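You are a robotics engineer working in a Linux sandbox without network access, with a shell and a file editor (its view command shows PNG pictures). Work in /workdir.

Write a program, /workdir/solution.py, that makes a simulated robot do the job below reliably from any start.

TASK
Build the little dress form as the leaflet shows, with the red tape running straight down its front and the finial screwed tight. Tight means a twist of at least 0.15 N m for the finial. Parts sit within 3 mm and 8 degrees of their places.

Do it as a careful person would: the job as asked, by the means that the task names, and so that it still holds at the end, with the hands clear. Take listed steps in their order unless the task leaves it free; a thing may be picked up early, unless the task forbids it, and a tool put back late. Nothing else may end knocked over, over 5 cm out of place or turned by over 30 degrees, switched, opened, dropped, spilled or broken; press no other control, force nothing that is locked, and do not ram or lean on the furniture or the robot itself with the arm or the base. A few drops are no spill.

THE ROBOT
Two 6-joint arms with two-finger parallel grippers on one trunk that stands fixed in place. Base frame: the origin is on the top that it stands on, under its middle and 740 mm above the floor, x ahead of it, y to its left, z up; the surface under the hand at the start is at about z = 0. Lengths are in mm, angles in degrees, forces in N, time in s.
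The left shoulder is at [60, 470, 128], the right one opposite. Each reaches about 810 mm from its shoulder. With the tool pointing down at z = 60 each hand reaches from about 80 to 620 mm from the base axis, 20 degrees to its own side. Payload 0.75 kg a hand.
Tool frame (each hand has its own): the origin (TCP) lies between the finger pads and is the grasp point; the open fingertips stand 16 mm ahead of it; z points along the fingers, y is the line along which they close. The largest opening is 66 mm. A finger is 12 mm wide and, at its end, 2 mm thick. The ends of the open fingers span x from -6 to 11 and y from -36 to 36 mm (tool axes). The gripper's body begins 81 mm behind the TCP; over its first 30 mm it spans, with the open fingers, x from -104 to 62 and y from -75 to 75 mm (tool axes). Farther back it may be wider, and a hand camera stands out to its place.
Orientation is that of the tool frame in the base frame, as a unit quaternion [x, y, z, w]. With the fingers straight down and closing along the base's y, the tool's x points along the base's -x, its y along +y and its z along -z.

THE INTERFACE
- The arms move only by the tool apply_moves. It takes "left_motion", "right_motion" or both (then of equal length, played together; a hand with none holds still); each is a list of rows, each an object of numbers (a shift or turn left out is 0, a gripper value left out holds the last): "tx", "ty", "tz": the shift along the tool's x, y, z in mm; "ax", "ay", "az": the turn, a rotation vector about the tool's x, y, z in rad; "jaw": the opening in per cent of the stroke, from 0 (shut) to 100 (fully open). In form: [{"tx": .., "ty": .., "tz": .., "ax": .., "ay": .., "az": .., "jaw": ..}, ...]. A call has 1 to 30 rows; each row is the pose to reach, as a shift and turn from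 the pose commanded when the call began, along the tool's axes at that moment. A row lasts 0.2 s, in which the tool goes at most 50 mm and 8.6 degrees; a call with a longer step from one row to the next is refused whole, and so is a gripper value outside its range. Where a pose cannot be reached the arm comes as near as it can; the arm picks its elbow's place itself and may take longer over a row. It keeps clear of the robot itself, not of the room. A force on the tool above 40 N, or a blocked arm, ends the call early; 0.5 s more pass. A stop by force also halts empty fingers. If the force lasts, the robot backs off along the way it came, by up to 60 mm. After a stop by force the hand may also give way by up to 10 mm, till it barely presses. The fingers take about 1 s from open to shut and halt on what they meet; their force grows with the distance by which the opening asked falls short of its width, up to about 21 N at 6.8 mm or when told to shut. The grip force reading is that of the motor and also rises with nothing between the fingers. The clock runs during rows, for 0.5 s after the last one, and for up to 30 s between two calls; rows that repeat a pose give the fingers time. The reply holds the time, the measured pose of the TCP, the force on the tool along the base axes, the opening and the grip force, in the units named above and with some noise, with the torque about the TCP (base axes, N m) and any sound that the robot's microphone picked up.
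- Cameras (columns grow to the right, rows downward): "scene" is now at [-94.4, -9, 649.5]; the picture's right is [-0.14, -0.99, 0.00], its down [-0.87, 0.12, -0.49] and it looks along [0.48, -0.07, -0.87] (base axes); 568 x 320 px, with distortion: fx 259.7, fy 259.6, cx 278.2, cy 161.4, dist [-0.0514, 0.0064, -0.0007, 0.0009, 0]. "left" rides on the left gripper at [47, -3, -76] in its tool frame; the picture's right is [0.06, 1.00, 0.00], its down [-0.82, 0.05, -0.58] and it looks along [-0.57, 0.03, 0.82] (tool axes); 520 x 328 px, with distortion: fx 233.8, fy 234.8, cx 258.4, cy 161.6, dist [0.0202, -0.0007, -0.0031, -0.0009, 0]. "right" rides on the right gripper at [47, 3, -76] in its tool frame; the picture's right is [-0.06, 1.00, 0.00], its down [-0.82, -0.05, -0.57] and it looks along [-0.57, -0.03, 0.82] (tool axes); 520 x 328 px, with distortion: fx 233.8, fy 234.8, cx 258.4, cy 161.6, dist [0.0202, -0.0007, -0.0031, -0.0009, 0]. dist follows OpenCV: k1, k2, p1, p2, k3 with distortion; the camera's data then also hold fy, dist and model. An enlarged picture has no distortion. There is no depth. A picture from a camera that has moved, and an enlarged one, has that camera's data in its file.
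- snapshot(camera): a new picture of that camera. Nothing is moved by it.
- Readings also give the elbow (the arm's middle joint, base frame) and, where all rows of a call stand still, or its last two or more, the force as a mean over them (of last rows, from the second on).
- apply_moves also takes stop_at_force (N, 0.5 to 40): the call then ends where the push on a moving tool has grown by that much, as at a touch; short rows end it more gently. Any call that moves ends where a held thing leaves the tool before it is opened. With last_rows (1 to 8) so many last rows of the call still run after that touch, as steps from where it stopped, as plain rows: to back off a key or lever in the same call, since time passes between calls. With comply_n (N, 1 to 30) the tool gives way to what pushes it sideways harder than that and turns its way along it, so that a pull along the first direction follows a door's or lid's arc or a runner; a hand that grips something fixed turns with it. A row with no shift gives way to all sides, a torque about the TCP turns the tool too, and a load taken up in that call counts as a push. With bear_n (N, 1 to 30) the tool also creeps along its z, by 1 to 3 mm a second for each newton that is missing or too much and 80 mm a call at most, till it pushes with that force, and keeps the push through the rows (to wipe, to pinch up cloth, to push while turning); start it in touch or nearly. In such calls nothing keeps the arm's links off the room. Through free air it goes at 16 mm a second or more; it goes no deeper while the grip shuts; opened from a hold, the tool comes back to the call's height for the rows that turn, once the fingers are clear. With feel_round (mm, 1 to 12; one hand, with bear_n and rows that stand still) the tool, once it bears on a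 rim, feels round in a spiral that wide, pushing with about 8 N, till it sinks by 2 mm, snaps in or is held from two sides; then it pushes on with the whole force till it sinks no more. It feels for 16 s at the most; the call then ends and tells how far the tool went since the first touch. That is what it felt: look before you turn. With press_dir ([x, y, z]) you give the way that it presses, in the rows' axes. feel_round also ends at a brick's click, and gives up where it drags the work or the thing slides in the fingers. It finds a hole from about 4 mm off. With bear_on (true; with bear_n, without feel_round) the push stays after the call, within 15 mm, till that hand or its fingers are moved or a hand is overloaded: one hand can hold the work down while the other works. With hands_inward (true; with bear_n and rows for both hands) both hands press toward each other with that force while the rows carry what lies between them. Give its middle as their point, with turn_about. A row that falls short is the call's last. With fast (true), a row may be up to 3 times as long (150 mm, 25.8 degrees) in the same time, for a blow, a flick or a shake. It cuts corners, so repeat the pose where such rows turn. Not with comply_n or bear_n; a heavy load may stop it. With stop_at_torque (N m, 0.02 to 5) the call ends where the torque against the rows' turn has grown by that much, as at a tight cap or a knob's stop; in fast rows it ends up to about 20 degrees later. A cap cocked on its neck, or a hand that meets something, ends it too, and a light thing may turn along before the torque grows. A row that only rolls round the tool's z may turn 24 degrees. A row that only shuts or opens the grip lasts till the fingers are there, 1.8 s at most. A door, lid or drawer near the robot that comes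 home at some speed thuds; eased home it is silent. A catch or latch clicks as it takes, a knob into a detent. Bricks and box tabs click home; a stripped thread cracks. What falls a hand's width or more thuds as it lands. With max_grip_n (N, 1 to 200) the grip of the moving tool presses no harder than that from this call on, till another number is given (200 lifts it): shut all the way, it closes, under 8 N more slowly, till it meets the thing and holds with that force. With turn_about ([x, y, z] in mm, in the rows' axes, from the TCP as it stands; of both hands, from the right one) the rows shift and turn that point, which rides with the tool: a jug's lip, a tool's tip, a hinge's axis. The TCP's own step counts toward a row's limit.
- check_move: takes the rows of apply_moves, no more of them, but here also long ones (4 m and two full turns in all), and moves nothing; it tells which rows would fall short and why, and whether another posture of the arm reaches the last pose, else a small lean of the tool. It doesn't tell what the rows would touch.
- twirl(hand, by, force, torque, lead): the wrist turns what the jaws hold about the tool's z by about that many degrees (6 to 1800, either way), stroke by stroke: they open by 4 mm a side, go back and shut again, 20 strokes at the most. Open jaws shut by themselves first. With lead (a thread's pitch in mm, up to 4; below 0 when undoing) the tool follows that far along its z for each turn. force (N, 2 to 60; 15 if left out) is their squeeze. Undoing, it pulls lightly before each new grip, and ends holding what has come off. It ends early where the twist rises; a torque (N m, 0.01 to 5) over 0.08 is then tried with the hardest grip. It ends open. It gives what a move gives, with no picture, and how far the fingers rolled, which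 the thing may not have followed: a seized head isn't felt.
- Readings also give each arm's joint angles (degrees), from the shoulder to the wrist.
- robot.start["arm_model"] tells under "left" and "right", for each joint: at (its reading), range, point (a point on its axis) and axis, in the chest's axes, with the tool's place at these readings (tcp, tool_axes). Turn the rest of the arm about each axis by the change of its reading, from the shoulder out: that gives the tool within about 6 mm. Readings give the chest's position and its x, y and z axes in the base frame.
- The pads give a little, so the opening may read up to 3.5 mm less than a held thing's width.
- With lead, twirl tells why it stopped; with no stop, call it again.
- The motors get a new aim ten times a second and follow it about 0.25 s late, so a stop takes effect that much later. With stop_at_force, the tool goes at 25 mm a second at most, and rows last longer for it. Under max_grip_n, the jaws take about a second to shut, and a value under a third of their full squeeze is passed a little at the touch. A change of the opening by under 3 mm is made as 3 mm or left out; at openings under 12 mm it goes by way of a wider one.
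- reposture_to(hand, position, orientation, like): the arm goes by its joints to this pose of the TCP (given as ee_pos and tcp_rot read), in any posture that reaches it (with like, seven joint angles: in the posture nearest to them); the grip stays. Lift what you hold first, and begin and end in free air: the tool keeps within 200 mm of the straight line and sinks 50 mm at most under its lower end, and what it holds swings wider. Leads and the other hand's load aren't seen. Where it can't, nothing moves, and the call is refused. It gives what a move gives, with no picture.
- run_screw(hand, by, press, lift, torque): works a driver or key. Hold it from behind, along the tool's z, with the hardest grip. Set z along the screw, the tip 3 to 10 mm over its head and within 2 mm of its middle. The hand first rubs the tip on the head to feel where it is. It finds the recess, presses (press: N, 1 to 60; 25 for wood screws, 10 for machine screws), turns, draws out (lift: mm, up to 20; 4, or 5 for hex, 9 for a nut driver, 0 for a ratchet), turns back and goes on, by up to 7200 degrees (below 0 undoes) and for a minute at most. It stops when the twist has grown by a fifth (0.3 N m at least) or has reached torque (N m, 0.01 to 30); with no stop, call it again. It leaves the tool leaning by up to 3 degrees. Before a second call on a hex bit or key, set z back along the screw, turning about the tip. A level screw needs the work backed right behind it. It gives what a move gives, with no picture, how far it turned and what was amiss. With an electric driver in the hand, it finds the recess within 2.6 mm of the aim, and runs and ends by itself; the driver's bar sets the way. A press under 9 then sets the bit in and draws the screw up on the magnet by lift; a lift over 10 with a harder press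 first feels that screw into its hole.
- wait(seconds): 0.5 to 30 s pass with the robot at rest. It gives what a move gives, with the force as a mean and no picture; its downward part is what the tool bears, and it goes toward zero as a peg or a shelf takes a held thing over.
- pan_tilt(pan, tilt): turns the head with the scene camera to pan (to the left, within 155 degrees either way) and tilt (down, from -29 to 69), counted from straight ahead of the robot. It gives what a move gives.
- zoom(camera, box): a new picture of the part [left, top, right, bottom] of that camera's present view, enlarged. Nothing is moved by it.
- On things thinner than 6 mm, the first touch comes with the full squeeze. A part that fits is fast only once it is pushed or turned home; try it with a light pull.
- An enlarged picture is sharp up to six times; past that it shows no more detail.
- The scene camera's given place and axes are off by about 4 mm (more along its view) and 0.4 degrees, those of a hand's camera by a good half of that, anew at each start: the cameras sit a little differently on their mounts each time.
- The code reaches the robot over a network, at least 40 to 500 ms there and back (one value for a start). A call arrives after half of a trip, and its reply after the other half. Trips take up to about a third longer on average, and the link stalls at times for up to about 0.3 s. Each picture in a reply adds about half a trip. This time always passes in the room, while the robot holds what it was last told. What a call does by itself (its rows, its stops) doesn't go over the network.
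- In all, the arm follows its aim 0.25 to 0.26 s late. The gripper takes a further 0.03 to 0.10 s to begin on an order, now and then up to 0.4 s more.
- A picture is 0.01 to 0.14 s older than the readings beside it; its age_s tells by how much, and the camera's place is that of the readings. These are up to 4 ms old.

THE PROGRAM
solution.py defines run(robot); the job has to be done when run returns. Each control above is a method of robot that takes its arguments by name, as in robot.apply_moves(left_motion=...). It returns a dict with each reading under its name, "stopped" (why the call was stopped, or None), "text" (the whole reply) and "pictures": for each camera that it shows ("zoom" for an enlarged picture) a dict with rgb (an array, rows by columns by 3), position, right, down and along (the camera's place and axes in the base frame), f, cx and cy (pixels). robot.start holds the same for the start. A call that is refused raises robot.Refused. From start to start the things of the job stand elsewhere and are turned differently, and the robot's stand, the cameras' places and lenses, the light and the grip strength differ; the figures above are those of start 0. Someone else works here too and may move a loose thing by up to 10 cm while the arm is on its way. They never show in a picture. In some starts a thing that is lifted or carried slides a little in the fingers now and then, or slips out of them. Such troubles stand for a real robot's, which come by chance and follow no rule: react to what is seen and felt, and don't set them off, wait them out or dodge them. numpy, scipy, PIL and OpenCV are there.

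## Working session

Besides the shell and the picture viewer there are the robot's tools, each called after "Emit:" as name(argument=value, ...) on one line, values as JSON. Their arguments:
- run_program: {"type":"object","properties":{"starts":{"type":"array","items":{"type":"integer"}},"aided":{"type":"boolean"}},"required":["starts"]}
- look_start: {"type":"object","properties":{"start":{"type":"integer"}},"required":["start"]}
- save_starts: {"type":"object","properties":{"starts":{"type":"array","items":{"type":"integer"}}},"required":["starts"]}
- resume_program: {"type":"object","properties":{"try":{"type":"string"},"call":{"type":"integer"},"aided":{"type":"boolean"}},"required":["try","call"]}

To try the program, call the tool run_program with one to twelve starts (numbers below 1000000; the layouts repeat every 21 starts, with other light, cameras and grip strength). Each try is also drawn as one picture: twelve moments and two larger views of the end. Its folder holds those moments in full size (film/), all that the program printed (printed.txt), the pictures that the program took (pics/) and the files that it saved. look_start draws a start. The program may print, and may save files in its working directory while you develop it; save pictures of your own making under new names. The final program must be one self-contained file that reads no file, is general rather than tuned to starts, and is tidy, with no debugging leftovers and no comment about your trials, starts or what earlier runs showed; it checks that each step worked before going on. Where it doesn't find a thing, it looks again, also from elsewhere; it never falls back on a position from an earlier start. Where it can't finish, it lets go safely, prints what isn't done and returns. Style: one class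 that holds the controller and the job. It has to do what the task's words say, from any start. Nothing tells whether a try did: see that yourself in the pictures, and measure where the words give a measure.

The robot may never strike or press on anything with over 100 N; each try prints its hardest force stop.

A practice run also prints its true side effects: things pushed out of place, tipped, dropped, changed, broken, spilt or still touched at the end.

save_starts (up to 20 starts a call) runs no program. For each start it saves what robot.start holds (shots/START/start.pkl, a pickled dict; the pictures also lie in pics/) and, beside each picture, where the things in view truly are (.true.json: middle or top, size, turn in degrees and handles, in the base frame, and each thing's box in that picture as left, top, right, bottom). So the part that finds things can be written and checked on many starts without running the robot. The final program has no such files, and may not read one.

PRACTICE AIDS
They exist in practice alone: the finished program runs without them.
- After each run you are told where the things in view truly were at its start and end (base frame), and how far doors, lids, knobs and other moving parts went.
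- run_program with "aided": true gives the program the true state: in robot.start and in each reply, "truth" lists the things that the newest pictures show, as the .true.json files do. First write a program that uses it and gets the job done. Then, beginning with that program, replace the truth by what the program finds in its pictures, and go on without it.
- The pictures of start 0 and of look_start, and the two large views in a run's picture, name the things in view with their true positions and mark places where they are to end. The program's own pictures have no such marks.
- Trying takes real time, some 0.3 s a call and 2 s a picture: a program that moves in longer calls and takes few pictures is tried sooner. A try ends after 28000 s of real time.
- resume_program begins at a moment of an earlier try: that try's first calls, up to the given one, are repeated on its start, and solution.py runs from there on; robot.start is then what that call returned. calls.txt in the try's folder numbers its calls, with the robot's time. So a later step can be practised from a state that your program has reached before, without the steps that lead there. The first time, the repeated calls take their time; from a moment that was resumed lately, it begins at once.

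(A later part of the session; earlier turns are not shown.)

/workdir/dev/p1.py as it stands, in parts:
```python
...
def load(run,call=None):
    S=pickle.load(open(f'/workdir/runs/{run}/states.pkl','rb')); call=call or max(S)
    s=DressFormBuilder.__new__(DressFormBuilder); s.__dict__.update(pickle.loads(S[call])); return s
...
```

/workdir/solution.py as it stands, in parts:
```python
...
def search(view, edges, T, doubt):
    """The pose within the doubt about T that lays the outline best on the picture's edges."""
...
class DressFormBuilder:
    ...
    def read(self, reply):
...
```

Emit:
run_program(starts=[331,352,373,355,399,400,401,402,403,404], aided=true)

```text
start 331: the program did not end by itself; ended at 22 s after 18 calls; force stops 0; side effects: none; picture: runs/060_start331/film.png
truly, at the start (base frame, mm): turned column middle [47.0, 266.0, 32.0], turned 131.0 degrees; hem plate middle [19.0, -139.0, 14.0], turned -144.0 degrees; hip section middle [238.0, 79.0, 30.0], turned -91.0 degrees; waist section middle [46.0, -243.0, 26.0], turned 94.0 degrees; bust section middle [206.0, 274.0, 25.0], turned -9.0 degrees; shoulder section middle [194.0, -130.0, 33.0], turned -145.0 degrees; neck piece middle [111.0, 5.0, 9.0], turned 148.0 degrees; neck cap middle [-73.0, 194.0, 5.0], turned -123.0 degrees; finial middle [126.0, 307.0, 15.0], turned -73.0 degrees; leaflet middle [446.0, 280.0, 133.0], turned -86.0 degrees
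truly, at the end (base frame, mm): turned column middle [47.0, 266.0, 32.0], turned 131.0 degrees; hem plate middle [19.0, -139.0, 14.0], turned -144.0 degrees; hip section middle [238.0, 79.0, 30.0], turned -91.0 degrees; waist section middle [46.0, -243.0, 26.0], turned 94.0 degrees; bust section middle [206.0, 274.0, 25.0], turned -9.0 degrees; shoulder section middle [194.0, -130.0, 33.0], turned -145.0 degrees; neck piece middle [111.0, 5.0, 9.0], turned 148.0 degrees; neck cap middle [-73.0, 194.0, 5.0], turned -123.0 degrees; finial middle [126.0, 307.0, 15.0], turned -73.0 degrees; leaflet middle [446.0, 280.0, 133.0], turned -86.0 degrees

start 352: the program ran to its end; ended at 1216 s after 642 calls; force stops 0; side effects: none; picture: runs/060_start352/film.png
truly, at the start (base frame, mm): turned column middle [47.0, 266.0, 32.0], turned 131.0 degrees; hem plate middle [19.0, -139.0, 14.0], turned -144.0 degrees; hip section middle [238.0, 79.0, 30.0], turned -91.0 degrees; waist section middle [46.0, -243.0, 26.0], turned 94.0 degrees; bust section middle [206.0, 274.0, 25.0], turned -9.0 degrees; shoulder section middle [194.0, -130.0, 33.0], turned -145.0 degrees; neck piece middle [111.0, 5.0, 9.0], turned 148.0 degrees; neck cap middle [-73.0, 194.0, 5.0], turned -123.0 degrees; finial middle [126.0, 307.0, 15.0], turned -73.0 degrees; leaflet middle [446.0, 280.0, 133.0], turned -86.0 degrees; iron foot middle [130.0, 100.0, 17.0], turned -90.0 degrees
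truly, at the end (base frame, mm): turned column middle [130.0, 100.0, 54.0], turned 92.0 degrees; hem plate middle [130.0, 100.0, 88.0], turned -85.0 degrees; hip section middle [132.0, 100.0, 120.0], turned -87.0 degrees; waist section middle [130.0, 100.0, 164.0], turned -90.0 degrees; bust section middle [128.0, 100.0, 202.0], turned -90.0 degrees; shoulder section middle [130.0, 99.0, 249.0], turned -91.0 degrees; neck piece middle [130.0, 100.0, 256.0], turned 117.0 degrees; neck cap middle [130.0, 100.0, 269.0], turned -18.0 degrees; finial middle [131.0, 99.0, 288.0], turned -54.0 degrees; leaflet middle [446.0, 280.0, 133.0], turned -86.0 degrees
The dress form is built, its finial tightened with 0.22 N m.

start 373: the program ran to its end; ended at 1197 s after 624 calls; force stops 0; side effects: none; picture: runs/060_start373/film.png
truly, at the start (base frame, mm): turned column middle [47.0, 266.0, 32.0], turned 131.0 degrees; hem plate middle [19.0, -139.0, 14.0], turned -144.0 degrees; hip section middle [238.0, 79.0, 30.0], turned -91.0 degrees; waist section middle [46.0, -243.0, 26.0], turned 94.0 degrees; bust section middle [206.0, 274.0, 25.0], turned -9.0 degrees; shoulder section middle [194.0, -130.0, 33.0], turned -145.0 degrees; neck piece middle [111.0, 5.0, 9.0], turned 148.0 degrees; neck cap middle [-73.0, 194.0, 5.0], turned -123.0 degrees; finial middle [126.0, 307.0, 15.0], turned -73.0 degrees; leaflet middle [446.0, 280.0, 133.0], turned -86.0 degrees
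truly, at the end (base frame, mm): turned column middle [130.0, 100.0, 54.0], turned 92.0 degrees; hem plate middle [130.0, 100.0, 88.0], turned 94.0 degrees; hip section middle [132.0, 100.0, 120.0], turned -88.0 degrees; waist section middle [131.0, 100.0, 164.0], turned -91.0 degrees; bust section middle [128.0, 101.0, 202.0], turned -90.0 degrees; shoulder section middle [130.0, 101.0, 249.0], turned -90.0 degrees; neck piece middle [131.0, 101.0, 256.0], turned 117.0 degrees; neck cap middle [131.0, 100.0, 269.0], turned 172.0 degrees; finial middle [131.0, 101.0, 288.0], turned -46.0 degrees; leaflet middle [446.0, 280.0, 133.0], turned -86.0 degrees
The dress form is built, its finial tightened with 0.24 N m.

start 355: the program ran to its end; ended at 1176 s after 629 calls; force stops 0; side effects: none; picture: runs/060_start355/film.png
truly, at the start (base frame, mm): turned column middle [64.0, -281.0, 32.0], turned 46.0 degrees; hem plate middle [189.0, 237.0, 14.0], turned -26.0 degrees; hip section middle [37.0, -160.0, 30.0], turned 82.0 degrees; waist section middle [-152.0, 216.0, 26.0], turned 168.0 degrees; bust section middle [115.0, -88.0, 25.0], turned 95.0 degrees; shoulder section middle [204.0, 418.0, 33.0], turned 157.0 degrees; neck piece middle [232.0, 322.0, 9.0], turned -111.0 degrees; neck cap middle [310.0, -76.0, 5.0], turned 65.0 degrees; finial middle [184.0, -369.0, 15.0], turned 75.0 degrees
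truly, at the end (base frame, mm): hem plate middle [120.0, 50.0, 88.0], turned -86.0 degrees; hip section middle [122.0, 50.0, 120.0], turned -88.0 degrees; waist section middle [120.0, 50.0, 164.0], turned -90.0 degrees; bust section middle [117.0, 50.0, 202.0], turned -92.0 degrees; shoulder section middle [119.0, 50.0, 249.0], turned -90.0 degrees; neck piece middle [120.0, 51.0, 256.0], turned -66.0 degrees; neck cap middle [121.0, 50.0, 269.0], turned 106.0 degrees; finial middle [120.0, 50.0, 288.0], turned -80.0 degrees
The dress form is built, its finial tightened with 0.22 N m.

start 399: the program did not end by itself; ended at 35 s after 20 calls; force stops 0; side effects: none; picture: runs/060_start399/film.png
truly, at the start (base frame, mm): turned column middle [98.0, 118.0, 32.0], turned 6.0 degrees; hem plate middle [25.0, -260.0, 14.0], turned 99.0 degrees; hip section middle [240.0, 124.0, 30.0], turned 7.0 degrees; waist section middle [247.0, -175.0, 26.0], turned 16.0 degrees; bust section middle [216.0, 306.0, 25.0], turned -85.0 degrees; shoulder section middle [116.0, -304.0, 33.0], turned -76.0 degrees; neck piece middle [21.0, -84.0, 9.0], turned -30.0 degrees; neck cap middle [41.0, 171.0, 5.0], turned 60.0 degrees; finial middle [103.0, 314.0, 15.0], turned 65.0 degrees; iron foot middle [180.0, 0.0, 17.0], turned -90.0 degrees; leaflet middle [483.0, 284.0, 133.0], turned -93.0 degrees
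truly, at the end (base frame, mm): turned column middle [98.0, 118.0, 32.0], turned 6.0 degrees; hem plate middle [25.0, -260.0, 14.0], turned 99.0 degrees; hip section middle [240.0, 124.0, 30.0], turned 7.0 degrees; waist section middle [247.0, -175.0, 26.0], turned 16.0 degrees; bust section middle [216.0, 306.0, 25.0], turned -85.0 degrees; shoulder section middle [116.0, -304.0, 33.0], turned -76.0 degrees; neck piece middle [21.0, -84.0, 9.0], turned -30.0 degrees; neck cap middle [41.0, 171.0, 5.0], turned 60.0 degrees; finial middle [103.0, 314.0, 15.0], turned 65.0 degrees; leaflet middle [483.0, 284.0, 133.0], turned -93.0 degrees

start 400: the program ran to its end; ended at 1297 s after 661 calls; force stops 0; side effects: none; picture: runs/060_start400/film.png
truly, at the start (base frame, mm): turned column middle [182.0, 210.0, 32.0], turned -21.0 degrees; hem plate middle [35.0, -219.0, 14.0], turned 106.0 degrees; hip section middle [225.0, 82.0, 30.0], turned -119.0 degrees; waist section middle [237.0, -184.0, 26.0], turned 31.0 degrees; bust section middle [325.0, 22.0, 25.0], turned -62.0 degrees; shoulder section middle [348.0, -120.0, 33.0], turned -96.0 degrees; neck piece middle [94.0, 116.0, 9.0], turned -83.0 degrees; neck cap middle [-13.0, 198.0, 5.0], turned 22.0 degrees; finial middle [149.0, 371.0, 15.0], turned 159.0 degrees; leaflet middle [498.0, 239.0, 133.0], turned -93.0 degrees
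truly, at the end (base frame, mm): turned column middle [180.0, -50.0, 54.0], turned 90.0 degrees; hem plate middle [181.0, -50.0, 88.0], turned 91.0 degrees; hip section middle [182.0, -50.0, 120.0], turned -91.0 degrees; waist section middle [181.0, -50.0, 164.0], turned -93.0 degrees; bust section middle [178.0, -50.0, 202.0], turned -91.0 degrees; shoulder section middle [180.0, -50.0, 249.0], turned -89.0 degrees; neck piece middle [181.0, -49.0, 256.0], turned -22.0 degrees; neck cap middle [182.0, -50.0, 269.0], turned -36.0 degrees; finial middle [181.0, -50.0, 288.0], turned -160.0 degrees; leaflet middle [498.0, 239.0, 133.0], turned -93.0 degrees
The dress form is built, its finial tightened with 0.25 N m.

start 401: the program ran to its end; ended at 1222 s after 654 calls; force stops 0; side effects: none; picture: runs/060_start401/film.png
truly, at the start (base frame, mm): turned column middle [131.0, 84.0, 32.0], turned -172.0 degrees; hem plate middle [193.0, -191.0, 14.0], turned 122.0 degrees; hip section middle [168.0, 299.0, 30.0], turned 58.0 degrees; waist section middle [362.0, -61.0, 26.0], turned 127.0 degrees; bust section middle [10.0, 237.0, 25.0], turned 158.0 degrees; shoulder section middle [16.0, -328.0, 33.0], turned 36.0 degrees; neck piece middle [349.0, -156.0, 9.0], turned 115.0 degrees; neck cap middle [213.0, 61.0, 5.0], turned 27.0 degrees; finial middle [283.0, 254.0, 15.0], turned 39.0 degrees; leaflet middle [473.0, 241.0, 133.0], turned -91.0 degrees
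truly, at the end (base frame, mm): turned column middle [180.0, -50.0, 54.0], turned -90.0 degrees; hem plate middle [180.0, -50.0, 88.0], turned 91.0 degrees; hip section middle [182.0, -50.0, 120.0], turned -91.0 degrees; waist section middle [181.0, -50.0, 164.0], turned -93.0 degrees; bust section middle [178.0, -50.0, 202.0], turned -93.0 degrees; shoulder section middle [180.0, -50.0, 249.0], turned -91.0 degrees; neck piece middle [180.0, -50.0, 256.0], turned 173.0 degrees; neck cap middle [181.0, -51.0, 269.0], turned 116.0 degrees; finial middle [181.0, -50.0, 288.0], turned -68.0 degrees; leaflet middle [473.0, 241.0, 133.0], turned -91.0 degrees
The dress form is built, its finial tightened with 0.22 N m.

start 402: the program ran to its end; ended at 1226 s after 601 calls; force stops 0; side effects: none; picture: runs/060_start402/film.png
truly, at the start (base frame, mm): turned column middle [247.0, 211.0, 32.0], turned -164.0 degrees; hem plate middle [3.0, -173.0, 14.0], turned 78.0 degrees; hip section middle [345.0, -90.0, 30.0], turned 148.0 degrees; waist section middle [138.0, -238.0, 26.0], turned 137.0 degrees; bust section middle [124.0, 134.0, 25.0], turned -21.0 degrees; shoulder section middle [351.0, -385.0, 33.0], turned 94.0 degrees; neck piece middle [73.0, -327.0, 9.0], turned -179.0 degrees; neck cap middle [341.0, 68.0, 5.0], turned 111.0 degrees; finial middle [61.0, 289.0, 15.0], turned -166.0 degrees; iron foot middle [180.0, -50.0, 17.0], turned -90.0 degrees; leaflet middle [498.0, 201.0, 133.0], turned -85.0 degrees
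truly, at the end (base frame, mm): turned column middle [180.0, -50.0, 54.0], turned -88.0 degrees; hem plate middle [180.0, -50.0, 88.0], turned -86.0 degrees; hip section middle [182.0, -50.0, 120.0], turned -88.0 degrees; waist section middle [180.0, -50.0, 164.0], turned -90.0 degrees; bust section middle [177.0, -50.0, 202.0], turned -92.0 degrees; shoulder section middle [179.0, -50.0, 249.0], turned -91.0 degrees; neck piece middle [180.0, -51.0, 256.0], turned 17.0 degrees; neck cap middle [180.0, -51.0, 269.0], turned 128.0 degrees; finial middle [180.0, -51.0, 288.0], turned 110.0 degrees; leaflet middle [498.0, 201.0, 133.0], turned -85.0 degrees
The dress form is built, its finial tightened with 0.24 N m.

start 403: the program did not end by itself; ended at 32 s after 19 calls; force stops 0; side effects: none; picture: runs/060_start403/film.png
truly, at the start (base frame, mm): turned column middle [258.0, 301.0, 32.0], turned -77.0 degrees; hem plate middle [167.0, -104.0, 14.0], turned 122.0 degrees; hip section middle [90.0, 301.0, 30.0], turned 106.0 degrees; waist section middle [114.0, -255.0, 26.0], turned -54.0 degrees; bust section middle [262.0, 385.0, 25.0], turned 61.0 degrees; shoulder section middle [366.0, -175.0, 33.0], turned 71.0 degrees; neck piece middle [69.0, -150.0, 9.0], turned -117.0 degrees; neck cap middle [171.0, 189.0, 5.0], turned -90.0 degrees; finial middle [14.0, 315.0, 15.0], turned -52.0 degrees; leaflet middle [468.0, 217.0, 133.0], turned -102.0 degrees
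truly, at the end (base frame, mm): turned column middle [258.0, 301.0, 32.0], turned -77.0 degrees; hem plate middle [167.0, -104.0, 14.0], turned 122.0 degrees; hip section middle [90.0, 301.0, 30.0], turned 106.0 degrees; waist section middle [114.0, -255.0, 26.0], turned -54.0 degrees; bust section middle [262.0, 385.0, 25.0], turned 61.0 degrees; shoulder section middle [366.0, -175.0, 33.0], turned 71.0 degrees; neck piece middle [69.0, -150.0, 9.0], turned -117.0 degrees; neck cap middle [171.0, 189.0, 5.0], turned -90.0 degrees; finial middle [14.0, 315.0, 15.0], turned -52.0 degrees; leaflet middle [468.0, 217.0, 133.0], turned -102.0 degrees

start 404: the program ran to its end; ended at 1318 s after 648 calls; force stops 0; side effects: none; picture: runs/060_start404/film.png
truly, at the start (base frame, mm): turned column middle [321.0, 204.0, 32.0], turned 141.0 degrees; hem plate middle [19.0, -140.0, 14.0], turned 166.0 degrees; hip section middle [196.0, 198.0, 30.0], turned -171.0 degrees; waist section middle [252.0, -397.0, 26.0], turned -32.0 degrees; bust section middle [330.0, 53.0, 25.0], turned 30.0 degrees; shoulder section middle [190.0, -286.0, 33.0], turned 61.0 degrees; neck piece middle [25.0, -338.0, 9.0], turned -142.0 degrees; neck cap middle [116.0, 222.0, 5.0], turned 92.0 degrees; finial middle [100.0, 119.0, 15.0], turned -141.0 degrees; iron foot middle [180.0, -50.0, 17.0], turned -90.0 degrees; leaflet middle [505.0, 184.0, 133.0], turned -87.0 degrees
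truly, at the end (base frame, mm): turned column middle [180.0, -50.0, 54.0], turned 92.0 degrees; hem plate middle [180.0, -50.0, 88.0], turned -87.0 degrees; hip section middle [181.0, -50.0, 120.0], turned -90.0 degrees; waist section middle [180.0, -50.0, 164.0], turned -92.0 degrees; bust section middle [177.0, -49.0, 202.0], turned -93.0 degrees; shoulder section middle [179.0, -50.0, 249.0], turned -90.0 degrees; neck piece middle [179.0, -50.0, 256.0], turned 37.0 degrees; neck cap middle [179.0, -50.0, 269.0], turned 88.0 degrees; finial middle [179.0, -50.0, 288.0], turned -119.0 degrees; leaflet middle [505.0, 184.0, 133.0], turned -87.0 degrees
The dress form is built, its finial tightened with 0.19 N m.
```

```bash
cd /workdir/dev; cat final.sh; ./final.sh; cd /workdir; wc solution.py; awk 'length>120{print FILENAME": "FNR": "length}' solution.py; python -m pyflakes solution.py 2>&1 | head; grep -n "print(\|open(\|truth\|pickle\|imwrite\|save" solution.py
```

```text
#!/bin/bash
cd /workdir/dev; cat src/[a-z]_*.py > ../solution.py; python3 -m py_compile ../solution.py && rm -rf ../__pycache__
  2079  13049 104879 solution.py
python3.13: No module named pyflakes
2064:                    print(f"The dress form is built, its finial tightened with {max(self.torques):.2f} N m.")
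2075:        print(f"Gave up ({reason}). Not done: {'; '.join(self.faults()) or 'the last check'}.")
```

```bash
cd /workdir; python - <<'E'
import ast,re,collections
src=open('solution.py').read()
t=ast.parse(src)
names=collections.Counter(re.findall(r'[A-Za-z_]\w*',src))
for n in ast.walk(t):
    if isinstance(n,(ast.FunctionDef,ast.ClassDef)) and names[n.name]<2: print('unused def',n.name)
for n in t.body:
    if isinstance(n,ast.Assign):
        for x in ast.walk(n.targets[0]):
            if isinstance(x,ast.Name) and names[x.id]<2: print('unused const',x.id)
    if isinstance(n,(ast.Import,ast.ImportFrom)):
        for a in n.names:
            if names[(a.asname or a.name).split('.')[0]]<2: print('unused import',a.name)
for f in ast.walk(t):
    if isinstance(f,ast.FunctionDef):
        st=set();ld=set()
        for x in ast.walk(f):
            if isinstance(x,ast.Name):
                (st if isinstance(x.ctx,ast.Store) else ld).add(x.id)
        for a in f.args.args:
            if a.arg not in ld and a.arg!='self': print('unused arg',f.name,a.arg)
        for v in st-ld:
            if v!='_': print('unused local',f.name,v)
print([n.name for n in t.body if isinstance(n,ast.ClassDef)])
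attrs=collections.Counter(re.findall(r'\.(\w+)',src))
for a in set(re.findall(r'self\.(\w+)',src)):
    if attrs[a]<2 and not re.search(r'def '+a+r'\b',src): print('attr once',a)
E
grep -n -i "trial\|start [0-9]\|earlier run\|debug\|TODO" solution.py; free -m; sed -n 1,40p solution.py
```

```text
unused def __init__
['Setback', 'DressFormBuilder']
               total        used        free      shared  buff/cache   available
Mem:            3984         395        3541          13         308        3589
Swap:              0           0           0
"""Builds the little dress form: foot, column, hem plate, body sections, neck, cap and finial.

Every part is found by fitting its outline to the pictures. One Kalman filter holds the places of
the parts together with the errors of the arms and cameras, so that each look also calibrates the
robot. Lengths are in mm and angles in radians.
"""
import re
from contextlib import suppress
from itertools import product
from types import SimpleNamespace as Record

import cv2
import numpy as np
from scipy.sparse.csgraph import dijkstra

DEG = np.pi / 180
HANDS = ("left", "right")
inv = np.linalg.inv
norm = np.linalg.norm


# ------------------------------------------------------------------ poses
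def pose(turn=None, place=(0, 0, 0)):
    T = np.eye(4)
    if turn is not None:
        T[:3, :3] = turn
    T[:3, 3] = place
    return T


def shift(x=0.0, y=0.0, z=0.0):
    return pose(None, (x, y, z))


def spin(axis, angle):
    """Rotation matrices about the x, y or z axis (0, 1 or 2)."""
    i, j = (axis + 1) % 3, (axis + 2) % 3
    R = np.zeros(np.shape(angle) + (3, 3))
    R[..., axis, axis] = 1
    R[..., i, i] = R[..., j, j] = np.cos(angle)
```

Emit:
run_program(starts=[420,422,424,426,427,428,429,436,439,440])

```text
start 420: the program ran to its end; ended at 1128 s after 704 calls; force stops 1, the hardest at 41 N; side effects: none; picture: runs/061_start420/film.png
truly, at the start (base frame, mm): turned column middle [98.0, 118.0, 32.0], turned 6.0 degrees; hem plate middle [25.0, -260.0, 14.0], turned 99.0 degrees; hip section middle [240.0, 124.0, 30.0], turned 7.0 degrees; waist section middle [247.0, -175.0, 26.0], turned 16.0 degrees; bust section middle [216.0, 306.0, 25.0], turned -85.0 degrees; shoulder section middle [116.0, -304.0, 33.0], turned -76.0 degrees; neck piece middle [21.0, -84.0, 9.0], turned -30.0 degrees; neck cap middle [41.0, 171.0, 5.0], turned 60.0 degrees; finial middle [103.0, 314.0, 15.0], turned 65.0 degrees; leaflet middle [483.0, 284.0, 133.0], turned -93.0 degrees
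truly, at the end (base frame, mm): turned column middle [180.0, 0.0, 54.0], turned 92.0 degrees; hem plate middle [180.0, 0.0, 88.0], turned 95.0 degrees; hip section middle [182.0, 0.0, 120.0], turned -88.0 degrees; waist section middle [181.0, 0.0, 164.0], turned -90.0 degrees; bust section middle [177.0, 0.0, 202.0], turned -92.0 degrees; shoulder section middle [180.0, 0.0, 249.0], turned -91.0 degrees; neck piece middle [181.0, 0.0, 256.0], turned -30.0 degrees; neck cap middle [180.0, 1.0, 269.0], turned -132.0 degrees; finial middle [180.0, 0.0, 288.0], turned -150.0 degrees; leaflet middle [483.0, 284.0, 133.0], turned -93.0 degrees
The dress form is built, its finial tightened with 0.23 N m.

start 422: the program ran to its end; ended at 1283 s after 704 calls; force stops 0; side effects: none; picture: runs/061_start422/film.png
truly, at the start (base frame, mm): turned column middle [131.0, 84.0, 32.0], turned -172.0 degrees; hem plate middle [193.0, -192.0, 14.0], turned 122.0 degrees; hip section middle [168.0, 299.0, 30.0], turned 58.0 degrees; waist section middle [362.0, -61.0, 26.0], turned 127.0 degrees; bust section middle [10.0, 237.0, 25.0], turned 158.0 degrees; shoulder section middle [15.0, -328.0, 33.0], turned 36.0 degrees; neck piece middle [349.0, -156.0, 9.0], turned 115.0 degrees; neck cap middle [213.0, 61.0, 5.0], turned 27.0 degrees; finial middle [283.0, 254.0, 15.0], turned 39.0 degrees; iron foot middle [180.0, -50.0, 17.0], turned -90.0 degrees; leaflet middle [473.0, 241.0, 133.0], turned -91.0 degrees
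truly, at the end (base frame, mm): turned column middle [180.0, -50.0, 54.0], turned -90.0 degrees; hem plate middle [181.0, -50.0, 88.0], turned 92.0 degrees; hip section middle [182.0, -50.0, 120.0], turned -91.0 degrees; waist section middle [181.0, -50.0, 164.0], turned -93.0 degrees; bust section middle [177.0, -49.0, 202.0], turned -92.0 degrees; shoulder section middle [179.0, -50.0, 249.0], turned -90.0 degrees; neck piece middle [181.0, -50.0, 256.0], turned 119.0 degrees; neck cap middle [180.0, -50.0, 269.0], turned 39.0 degrees; finial middle [180.0, -50.0, 288.0], turned -86.0 degrees; leaflet middle [473.0, 241.0, 133.0], turned -91.0 degrees
The dress form is built, its finial tightened with 0.23 N m.

start 424: the program ran to its end; ended at 1027 s after 627 calls; force stops 0; side effects: none; picture: runs/061_start424/film.png
truly, at the start (base frame, mm): turned column middle [258.0, 301.0, 32.0], turned -77.0 degrees; hem plate middle [167.0, -104.0, 14.0], turned 122.0 degrees; hip section middle [90.0, 301.0, 30.0], turned 106.0 degrees; waist section middle [114.0, -255.0, 26.0], turned -54.0 degrees; bust section middle [262.0, 385.0, 25.0], turned 61.0 degrees; shoulder section middle [366.0, -175.0, 33.0], turned 71.0 degrees; neck piece middle [69.0, -150.0, 9.0], turned -117.0 degrees; neck cap middle [171.0, 189.0, 5.0], turned -90.0 degrees; finial middle [14.0, 315.0, 15.0], turned -52.0 degrees; leaflet middle [468.0, 217.0, 133.0], turned -102.0 degrees
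truly, at the end (base frame, mm): turned column middle [180.0, 50.0, 54.0], turned 92.0 degrees; hem plate middle [180.0, 51.0, 88.0], turned -87.0 degrees; hip section middle [182.0, 51.0, 120.0], turned -90.0 degrees; waist section middle [181.0, 51.0, 164.0], turned -92.0 degrees; bust section middle [177.0, 51.0, 202.0], turned -93.0 degrees; shoulder section middle [179.0, 51.0, 249.0], turned -91.0 degrees; neck piece middle [180.0, 51.0, 256.0], turned -117.0 degrees; neck cap middle [180.0, 51.0, 269.0], turned 30.0 degrees; finial middle [180.0, 51.0, 288.0], turned 121.0 degrees; leaflet middle [468.0, 217.0, 133.0], turned -102.0 degrees
The dress form is built, its finial tightened with 0.23 N m.

start 426: the program ran to its end; ended at 963 s after 591 calls; force stops 0; side effects: none; picture: runs/061_start426/film.png
truly, at the start (base frame, mm): turned column middle [216.0, 154.0, 32.0], turned -31.0 degrees; hem plate middle [155.0, -291.0, 14.0], turned 20.0 degrees; hip section middle [16.0, 128.0, 30.0], turned -165.0 degrees; waist section middle [197.0, -104.0, 26.0], turned 168.0 degrees; bust section middle [164.0, 247.0, 25.0], turned -137.0 degrees; shoulder section middle [28.0, -135.0, 33.0], turned 139.0 degrees; neck piece middle [32.0, -281.0, 9.0], turned -79.0 degrees; neck cap middle [244.0, 473.0, 5.0], turned 110.0 degrees; finial middle [53.0, 248.0, 15.0], turned -106.0 degrees; leaflet middle [435.0, 204.0, 133.0], turned -90.0 degrees
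truly, at the end (base frame, mm): turned column middle [180.0, 50.0, 54.0], turned 92.0 degrees; hem plate middle [180.0, 50.0, 88.0], turned -87.0 degrees; hip section middle [182.0, 51.0, 120.0], turned -89.0 degrees; waist section middle [181.0, 51.0, 164.0], turned -91.0 degrees; bust section middle [178.0, 51.0, 202.0], turned -91.0 degrees; shoulder section middle [180.0, 51.0, 249.0], turned -91.0 degrees; neck piece middle [181.0, 52.0, 256.0], turned 21.0 degrees; neck cap middle [182.0, 51.0, 269.0], turned -15.0 degrees; finial middle [181.0, 51.0, 288.0], turned 172.0 degrees; leaflet middle [435.0, 204.0, 133.0], turned -90.0 degrees
The dress form is built, its finial tightened with 0.23 N m.

start 427: the program ran to its end; ended at 1455 s after 962 calls; force stops 0; side effects: none; picture: runs/061_start427/film.png
truly, at the start (base frame, mm): turned column middle [291.0, -98.0, 32.0], turned 112.0 degrees; hem plate middle [137.0, -200.0, 14.0], turned 177.0 degrees; hip section middle [125.0, 151.0, 30.0], turned 172.0 degrees; waist section middle [266.0, -292.0, 26.0], turned -162.0 degrees; bust section middle [266.0, 176.0, 25.0], turned 100.0 degrees; shoulder section middle [12.0, -123.0, 33.0], turned -33.0 degrees; neck piece middle [171.0, -303.0, 9.0], turned -100.0 degrees; neck cap middle [240.0, 305.0, 5.0], turned -38.0 degrees; finial middle [258.0, 366.0, 15.0], turned 113.0 degrees; leaflet middle [471.0, 200.0, 133.0], turned -94.0 degrees; iron foot middle [180.0, -50.0, 17.0], turned -90.0 degrees
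truly, at the end (base frame, mm): turned column middle [180.0, -50.0, 54.0], turned -88.0 degrees; hem plate middle [180.0, -50.0, 88.0], turned 95.0 degrees; hip section middle [182.0, -50.0, 120.0], turned -88.0 degrees; waist section middle [181.0, -50.0, 164.0], turned -89.0 degrees; bust section middle [178.0, -50.0, 202.0], turned -91.0 degrees; shoulder section middle [180.0, -49.0, 249.0], turned -90.0 degrees; neck piece middle [180.0, -49.0, 256.0], turned -56.0 degrees; neck cap middle [181.0, -49.0, 269.0], turned 0.0 degrees; finial middle [180.0, -49.0, 288.0], turned -6.0 degrees; leaflet middle [471.0, 200.0, 133.0], turned -94.0 degrees
The dress form is built, its finial tightened with 0.22 N m.

start 428: the program ran to its end; ended at 1284 s after 756 calls; force stops 0; side effects: none; picture: runs/061_start428/film.png
truly, at the start (base frame, mm): turned column middle [156.0, 282.0, 32.0], turned 134.0 degrees; hem plate middle [39.0, -305.0, 14.0], turned -56.0 degrees; hip section middle [333.0, 61.0, 30.0], turned 169.0 degrees; waist section middle [142.0, -201.0, 26.0], turned 124.0 degrees; bust section middle [273.0, 188.0, 25.0], turned -99.0 degrees; shoulder section middle [342.0, -396.0, 33.0], turned 112.0 degrees; neck piece middle [307.0, -145.0, 9.0], turned -41.0 degrees; neck cap middle [3.0, 249.0, 5.0], turned 60.0 degrees; finial middle [175.0, 119.0, 15.0], turned -148.0 degrees; leaflet middle [509.0, 116.0, 133.0], turned -88.0 degrees; iron foot middle [180.0, -50.0, 17.0], turned -90.0 degrees
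truly, at the end (base frame, mm): turned column middle [180.0, -50.0, 54.0], turned 92.0 degrees; hem plate middle [180.0, -50.0, 88.0], turned -85.0 degrees; hip section middle [182.0, -50.0, 120.0], turned -87.0 degrees; waist section middle [181.0, -50.0, 164.0], turned -89.0 degrees; bust section middle [177.0, -50.0, 202.0], turned -90.0 degrees; shoulder section middle [179.0, -50.0, 249.0], turned -90.0 degrees; neck piece middle [180.0, -49.0, 256.0], turned -61.0 degrees; neck cap middle [180.0, -50.0, 269.0], turned 146.0 degrees; finial middle [180.0, -50.0, 288.0], turned -95.0 degrees
The dress form is built, its finial tightened with 0.23 N m.

start 429: the program ran to its end; ended at 1273 s after 664 calls; force stops 0; side effects: none; picture: runs/061_start429/film.png
truly, at the start (base frame, mm): turned column middle [153.0, 180.0, 32.0], turned -2.0 degrees; hem plate middle [276.0, -291.0, 14.0], turned 13.0 degrees; hip section middle [289.0, 181.0, 30.0], turned -124.0 degrees; waist section middle [304.0, -158.0, 26.0], turned 139.0 degrees; bust section middle [213.0, 337.0, 25.0], turned 169.0 degrees; shoulder section middle [423.0, -201.0, 33.0], turned 179.0 degrees; neck piece middle [207.0, -75.0, 9.0], turned 125.0 degrees; neck cap middle [64.0, 130.0, 5.0], turned 91.0 degrees; finial middle [27.0, 252.0, 15.0], turned 150.0 degrees; leaflet middle [460.0, 217.0, 133.0], turned -88.0 degrees
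truly, at the end (base frame, mm): turned column middle [180.0, 50.0, 54.0], turned 92.0 degrees; hem plate middle [180.0, 50.0, 88.0], turned 95.0 degrees; hip section middle [182.0, 50.0, 120.0], turned -88.0 degrees; waist section middle [180.0, 50.0, 164.0], turned -90.0 degrees; bust section middle [177.0, 50.0, 202.0], turned -91.0 degrees; shoulder section middle [179.0, 51.0, 249.0], turned -91.0 degrees; neck piece middle [179.0, 51.0, 256.0], turned 28.0 degrees; neck cap middle [180.0, 51.0, 269.0], turned -133.0 degrees; finial middle [180.0, 51.0, 288.0], turned -112.0 degrees; leaflet middle [460.0, 217.0, 133.0], turned -88.0 degrees
The dress form is built, its finial tightened with 0.23 N m.

start 436: the program ran to its end; ended at 1094 s after 643 calls; force stops 0; side effects: none; picture: runs/061_start436/film.png
truly, at the start (base frame, mm): turned column middle [47.0, 266.0, 32.0], turned 131.0 degrees; hem plate middle [19.0, -139.0, 14.0], turned -144.0 degrees; hip section middle [238.0, 79.0, 30.0], turned -91.0 degrees; waist section middle [46.0, -243.0, 26.0], turned 94.0 degrees; bust section middle [206.0, 274.0, 25.0], turned -9.0 degrees; shoulder section middle [194.0, -130.0, 33.0], turned -145.0 degrees; neck piece middle [111.0, 5.0, 9.0], turned 148.0 degrees; neck cap middle [-73.0, 194.0, 5.0], turned -123.0 degrees; finial middle [126.0, 307.0, 15.0], turned -73.0 degrees; leaflet middle [446.0, 280.0, 133.0], turned -86.0 degrees
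truly, at the end (base frame, mm): turned column middle [130.0, 100.0, 54.0], turned 92.0 degrees; hem plate middle [130.0, 100.0, 88.0], turned 94.0 degrees; hip section middle [132.0, 100.0, 120.0], turned -88.0 degrees; waist section middle [130.0, 100.0, 164.0], turned -91.0 degrees; bust section middle [127.0, 100.0, 202.0], turned -92.0 degrees; shoulder section middle [129.0, 100.0, 249.0], turned -89.0 degrees; neck piece middle [130.0, 100.0, 256.0], turned 120.0 degrees; neck cap middle [130.0, 100.0, 269.0], turned -78.0 degrees; finial middle [130.0, 100.0, 288.0], turned -48.0 degrees; leaflet middle [446.0, 280.0, 133.0], turned -86.0 degrees
The dress form is built, its finial tightened with 0.24 N m.

start 439: the program ran to its end; ended at 1048 s after 682 calls; force stops 0; side effects: none; picture: runs/061_start439/film.png
truly, at the start (base frame, mm): turned column middle [64.0, -281.0, 32.0], turned 46.0 degrees; hem plate middle [189.0, 237.0, 14.0], turned -26.0 degrees; hip section middle [37.0, -160.0, 30.0], turned 82.0 degrees; waist section middle [-152.0, 216.0, 26.0], turned 168.0 degrees; bust section middle [115.0, -88.0, 25.0], turned 95.0 degrees; shoulder section middle [204.0, 418.0, 33.0], turned 157.0 degrees; neck piece middle [232.0, 322.0, 9.0], turned -111.0 degrees; neck cap middle [310.0, -76.0, 5.0], turned 65.0 degrees; finial middle [184.0, -369.0, 15.0], turned 75.0 degrees
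truly, at the end (base frame, mm): hem plate middle [120.0, 50.0, 88.0], turned 95.0 degrees; hip section middle [118.0, 50.0, 120.0], turned 93.0 degrees; waist section middle [120.0, 50.0, 164.0], turned 90.0 degrees; bust section middle [123.0, 50.0, 202.0], turned 89.0 degrees; shoulder section middle [121.0, 50.0, 249.0], turned 90.0 degrees; neck piece middle [121.0, 49.0, 256.0], turned 173.0 degrees; neck cap middle [120.0, 50.0, 269.0], turned 109.0 degrees; finial middle [120.0, 50.0, 288.0], turned -8.0 degrees
The dress form is built, its finial tightened with 0.22 N m.

start 440: the program ran to its end; ended at 1005 s after 612 calls; force stops 0; side effects: none; picture: runs/061_start440/film.png
truly, at the start (base frame, mm): turned column middle [207.0, 377.0, 32.0], turned 46.0 degrees; hem plate middle [175.0, -317.0, 14.0], turned 177.0 degrees; hip section middle [304.0, 269.0, 30.0], turned 61.0 degrees; waist section middle [90.0, -108.0, 26.0], turned -85.0 degrees; bust section middle [41.0, 163.0, 25.0], turned -9.0 degrees; shoulder section middle [367.0, -13.0, 33.0], turned 96.0 degrees; neck piece middle [255.0, -57.0, 9.0], turned -106.0 degrees; neck cap middle [369.0, 88.0, 5.0], turned 156.0 degrees; finial middle [131.0, 302.0, 15.0], turned 3.0 degrees; leaflet middle [510.0, 286.0, 133.0], turned -88.0 degrees
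truly, at the end (base frame, mm): turned column middle [180.0, 50.0, 54.0], turned 92.0 degrees; hem plate middle [180.0, 50.0, 88.0], turned 95.0 degrees; hip section middle [182.0, 50.0, 120.0], turned -87.0 degrees; waist section middle [180.0, 49.0, 164.0], turned -89.0 degrees; bust section middle [177.0, 49.0, 202.0], turned -90.0 degrees; shoulder section middle [179.0, 49.0, 249.0], turned -90.0 degrees; neck piece middle [180.0, 49.0, 256.0], turned -30.0 degrees; neck cap middle [180.0, 49.0, 269.0], turned 5.0 degrees; finial middle [180.0, 49.0, 288.0], turned -44.0 degrees; leaflet middle [510.0, 286.0, 133.0], turned -88.0 degrees
The dress form is built, its finial tightened with 0.19 N m.
```

```bash
cd /workdir; ls runs/061_start420; head -c 1200 runs/061_start420/calls.txt; echo; grep -n -i "stop" runs/061_start420/calls.txt | grep -v -i "stop_at" | head; for s in 420 422 424 426 427 428 429 436 439 440; do echo $s $(grep -c check_move runs/061_start$s/calls.txt) $(grep -c pan_tilt runs/061_start$s/calls.txt) $(grep -c -i thud runs/061_start$s/calls.txt); done; ls shots | tr '\n' ' '
```

```text
calls.txt
film
film.png
pics
printed.txt
solution.py
1 2.2 s apply_moves
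2 4.3 s apply_moves
3 6.2 s apply_moves
4 8.2 s apply_moves
5 9.4 s pan_tilt
6 9.5 s snapshot
7 10.8 s pan_tilt
8 10.9 s snapshot
9 11.0 s snapshot
10 11.1 s zoom
11 13.0 s zoom
12 14.7 s zoom
13 15.9 s zoom
14 16.5 s zoom
15 17.5 s zoom
16 18.0 s zoom
17 18.5 s zoom
18 22.0 s zoom
19 23.9 s zoom
20 24.7 s zoom
21 25.6 s zoom
22 26.4 s zoom
23 27.3 s zoom
24 32.6 s apply_moves
25 32.7 s snapshot
26 37.2 s apply_moves
27 37.3 s snapshot
28 42.8 s apply_moves
29 44.8 s apply_moves
30 44.8 s snapshot
31 51.9 s apply_moves
32 55.7 s apply_moves
33 55.7 s snapshot
34 61.1 s apply_moves
35 61.1 s snapshot
36 67.6 s apply_moves
37 67.7 s snapshot
38 71.9 s apply_moves
39 72.0 s snapshot
40 76.4 s apply_moves
41 81.5 s apply_moves
42 81.5 s snapshot
43 88.7 s apply_moves
44 90.0 s apply_moves
45 90.1 s snapshot
46 97.0 s apply_moves
47 100.4 s apply_moves
48 100.4 s snapshot
49 106.9 s apply_moves
50 106.9 s snapshot
51 110.1 s apply_moves
52 110.2 s snapshot
53 114.9 s apply_moves
54 114.9 s snapshot
55 118.7 s apply_moves
56 118.7 s snapshot
57 123.1 s apply_moves
58 123.2 s check_move
59 129.8 s apply_moves
60 129.8 s snapshot
61 132.1 s apply_moves
62 132.1 s snapsh
420 12 4 0
422 10 2 0
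424 10 3 0
426 9 2 0
427 10 3 0
428 11 8 0
429 10 3 0
436 10 2 0
439 9 3 0
440 9 2 0
0 1 10 11 12 13 14 15 16 17 18 19 2 3 4 5 6 7 8 9 
```

View /workdir/runs/061_start439/film.png

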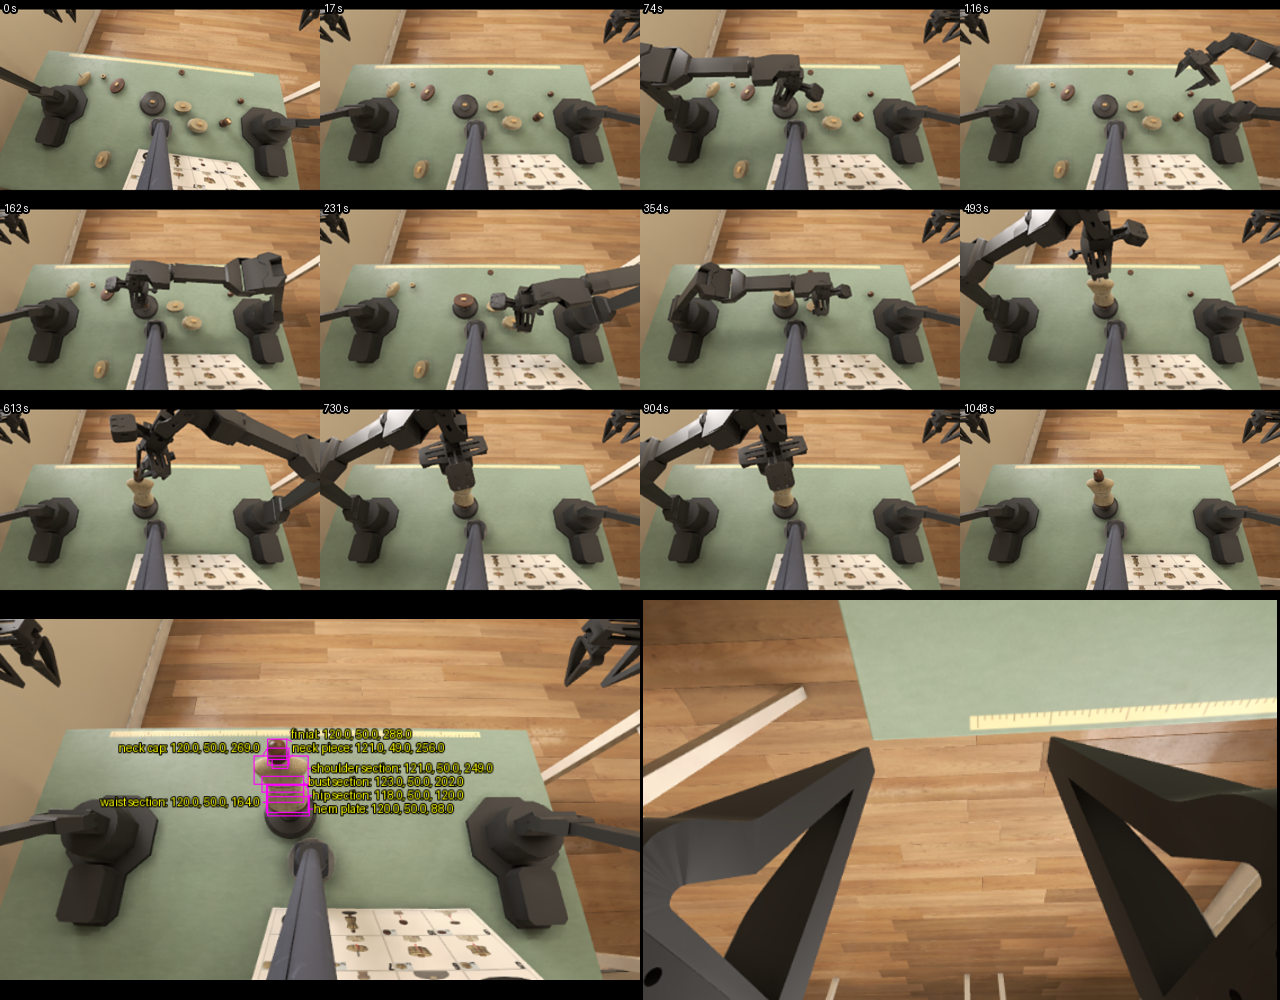

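```bash
cd /workdir; python - <<'E'
import json,glob
for f in sorted(glob.glob('shots/19/pics/*.true.json')):
    d=json.load(open(f))
    print(f, json.dumps(d)[:1500])
E
grep -n -i "front" solution.py | head -40; ls runs | grep -E "start(19|40|334|355)$"
```

```text
shots/19/pics/000_left.true.json {"time_s": 0.0, "things": [{"name": "turned column", "centre": [64.0, -281.0, 32.0], "size": [34.0, 34.0, 63.0], "yaw": 46.0, "tilt": 0, "foot_top_z": [0.0, 63.0]}, {"name": "hem plate", "centre": [190.0, 237.0, 14.0], "size": [88.0, 58.0, 27.0], "yaw": -26.0, "tilt": 0, "foot_top_z": [0.0, 27.0]}, {"name": "hip section", "centre": [37.0, -160.0, 30.0], "size": [84.0, 54.0, 59.0], "yaw": 82.0, "tilt": 0, "foot_top_z": [0.0, 59.0]}, {"name": "waist section", "centre": [-152.0, 216.0, 26.0], "size": [71.0, 47.0, 51.0], "yaw": 168.0, "tilt": 0, "foot_top_z": [0.0, 51.0]}, {"name": "bust section", "centre": [115.0, -88.0, 25.0], "size": [78.0, 51.0, 49.0], "yaw": 95.0, "tilt": 0, "foot_top_z": [0.0, 49.0]}, {"name": "shoulder section", "centre": [204.0, 418.0, 33.0], "size": [89.0, 48.0, 66.0], "yaw": 157.0, "tilt": 0, "foot_top_z": [0.0, 66.0]}, {"name": "neck piece", "centre": [232.0, 321.0, 9.0], "size": [26.0, 26.0, 18.0], "yaw": -111.0, "tilt": 0, "foot_top_z": [0.0, 18.0]}, {"name": "neck cap", "centre": [310.0, -76.0, 5.0], "size": [32.0, 32.0, 9.0], "yaw": 65.0, "tilt": 0, "foot_top_z": [0.0, 9.0]}, {"name": "finial", "centre": [184.0, -369.0, 15.0], "size": [27.0, 27.0, 29.0], "yaw": 75.0, "tilt": 0, "foot_top_z": [0.0, 29.0]}]}
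shots/19/pics/000_right.true.json {"time_s": 0.0, "things": [{"name": "turned column", "centre": [64.0, -281.0, 32.0], "size": [34.0, 34.0, 63.0], "yaw": 46.0, "tilt": 0, "foot_top_z": [0.0, 63.0]}, {"name": "hem plate", "centre": [190.0, 237.0, 14.0], "size": [88.0, 58.0, 27.0], "yaw": -26.0, "tilt": 0, "foot_top_z": [0.0, 27.0]}, {"name": "hip section", "centre": [37.0, -160.0, 30.0], "size": [84.0, 54.0, 59.0], "yaw": 82.0, "tilt": 0, "foot_top_z": [0.0, 59.0]}, {"name": "waist section", "centre": [-152.0, 216.0, 26.0], "size": [71.0, 47.0, 51.0], "yaw": 168.0, "tilt": 0, "foot_top_z": [0.0, 51.0]}, {"name": "bust section", "centre": [115.0, -88.0, 25.0], "size": [78.0, 51.0, 49.0], "yaw": 95.0, "tilt": 0, "foot_top_z": [0.0, 49.0]}, {"name": "shoulder section", "centre": [204.0, 418.0, 33.0], "size": [89.0, 48.0, 66.0], "yaw": 157.0, "tilt": 0, "foot_top_z": [0.0, 66.0]}, {"name": "neck piece", "centre": [232.0, 321.0, 9.0], "size": [26.0, 26.0, 18.0], "yaw": -111.0, "tilt": 0, "foot_top_z": [0.0, 18.0]}, {"name": "neck cap", "centre": [310.0, -76.0, 5.0], "size": [32.0, 32.0, 9.0], "yaw": 65.0, "tilt": 0, "foot_top_z": [0.0, 9.0], "box": [412, 17, 439, 43]}, {"name": "finial", "centre": [184.0, -369.0, 15.0], "size": [27.0, 27.0, 29.0], "yaw": 75.0, "tilt": 0, "foot_top_z": [0.0, 29.0]}]}
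shots/19/pics/000_scene.true.json {"time_s": 0.0, "things": [{"name": "turned column", "centre": [64.0, -281.0, 32.0], "size": [34.0, 34.0, 63.0], "yaw": 46.0, "tilt": 0, "foot_top_z": [0.0, 63.0], "box": [387, 180, 409, 198]}, {"name": "hem plate", "centre": [190.0, 237.0, 14.0], "size": [88.0, 58.0, 27.0], "yaw": -26.0, "tilt": 0, "foot_top_z": [0.0, 27.0], "box": [175, 128, 203, 159]}, {"name": "hip section", "centre": [37.0, -160.0, 30.0], "size": [84.0, 54.0, 59.0], "yaw": 82.0, "tilt": 0, "foot_top_z": [0.0, 59.0], "box": [329, 187, 366, 213]}, {"name": "waist section", "centre": [-152.0, 216.0, 26.0], "size": [71.0, 47.0, 51.0], "yaw": 168.0, "tilt": 0, "foot_top_z": [0.0, 51.0], "box": [163, 268, 194, 304]}, {"name": "bust section", "centre": [115.0, -88.0, 25.0], "size": [78.0, 51.0, 49.0], "yaw": 95.0, "tilt": 0, "foot_top_z": [0.0, 49.0], "box": [300, 159, 333, 181]}, {"name": "shoulder section", "centre": [204.0, 418.0, 33.0], "size": [89.0, 48.0, 66.0], "yaw": 157.0, "tilt": 0, "foot_top_z": [0.0, 66.0], "box": [110, 122, 137, 153]}, {"name": "neck piece", "centre": [232.0, 321.0, 9.0], "size": [26.0, 26.0, 18.0], "yaw": -111.0, "tilt": 0, "foot_top_z": [0.0, 18.0], "box": [154, 123, 166, 134]}, {"name": "neck cap", "centre": [310.0, -76.0, 5.0], "size": [32.0, 32.0, 9.0], "yaw": 65.0, "tilt": 0, "foot_top_z": [0.0, 9.0], "box": [302, 99, 313, 110]}, {"name": "finial", "centre": [184.0, -369.0, 15.0], "size": [27.0, 27.0, 29.0], "yaw": 75.0, "tilt": 0, "foot_top_z": [0.0, 29.0], "box": [415, 140,
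629:    """The share of red along the middle of a section's front and of its back; None where unseen."""
859:        self.front = None
1360:    def find_front(self):
1367:                self.front = -leaflet[:3, 1]
1526:        """Looks at a section from its front or back until it is clear where the tape is."""
1539:        """The pose in which a part sits on its tenon or on the rod, its tape to the front."""
1541:        backwards = self.place(below[0])[:3, 1] @ self.front > 0
2039:        if self.front is None:
2041:            self.find_front()
006_start19
045_start19
049_start19
050_start40
058_start334
060_start355
```

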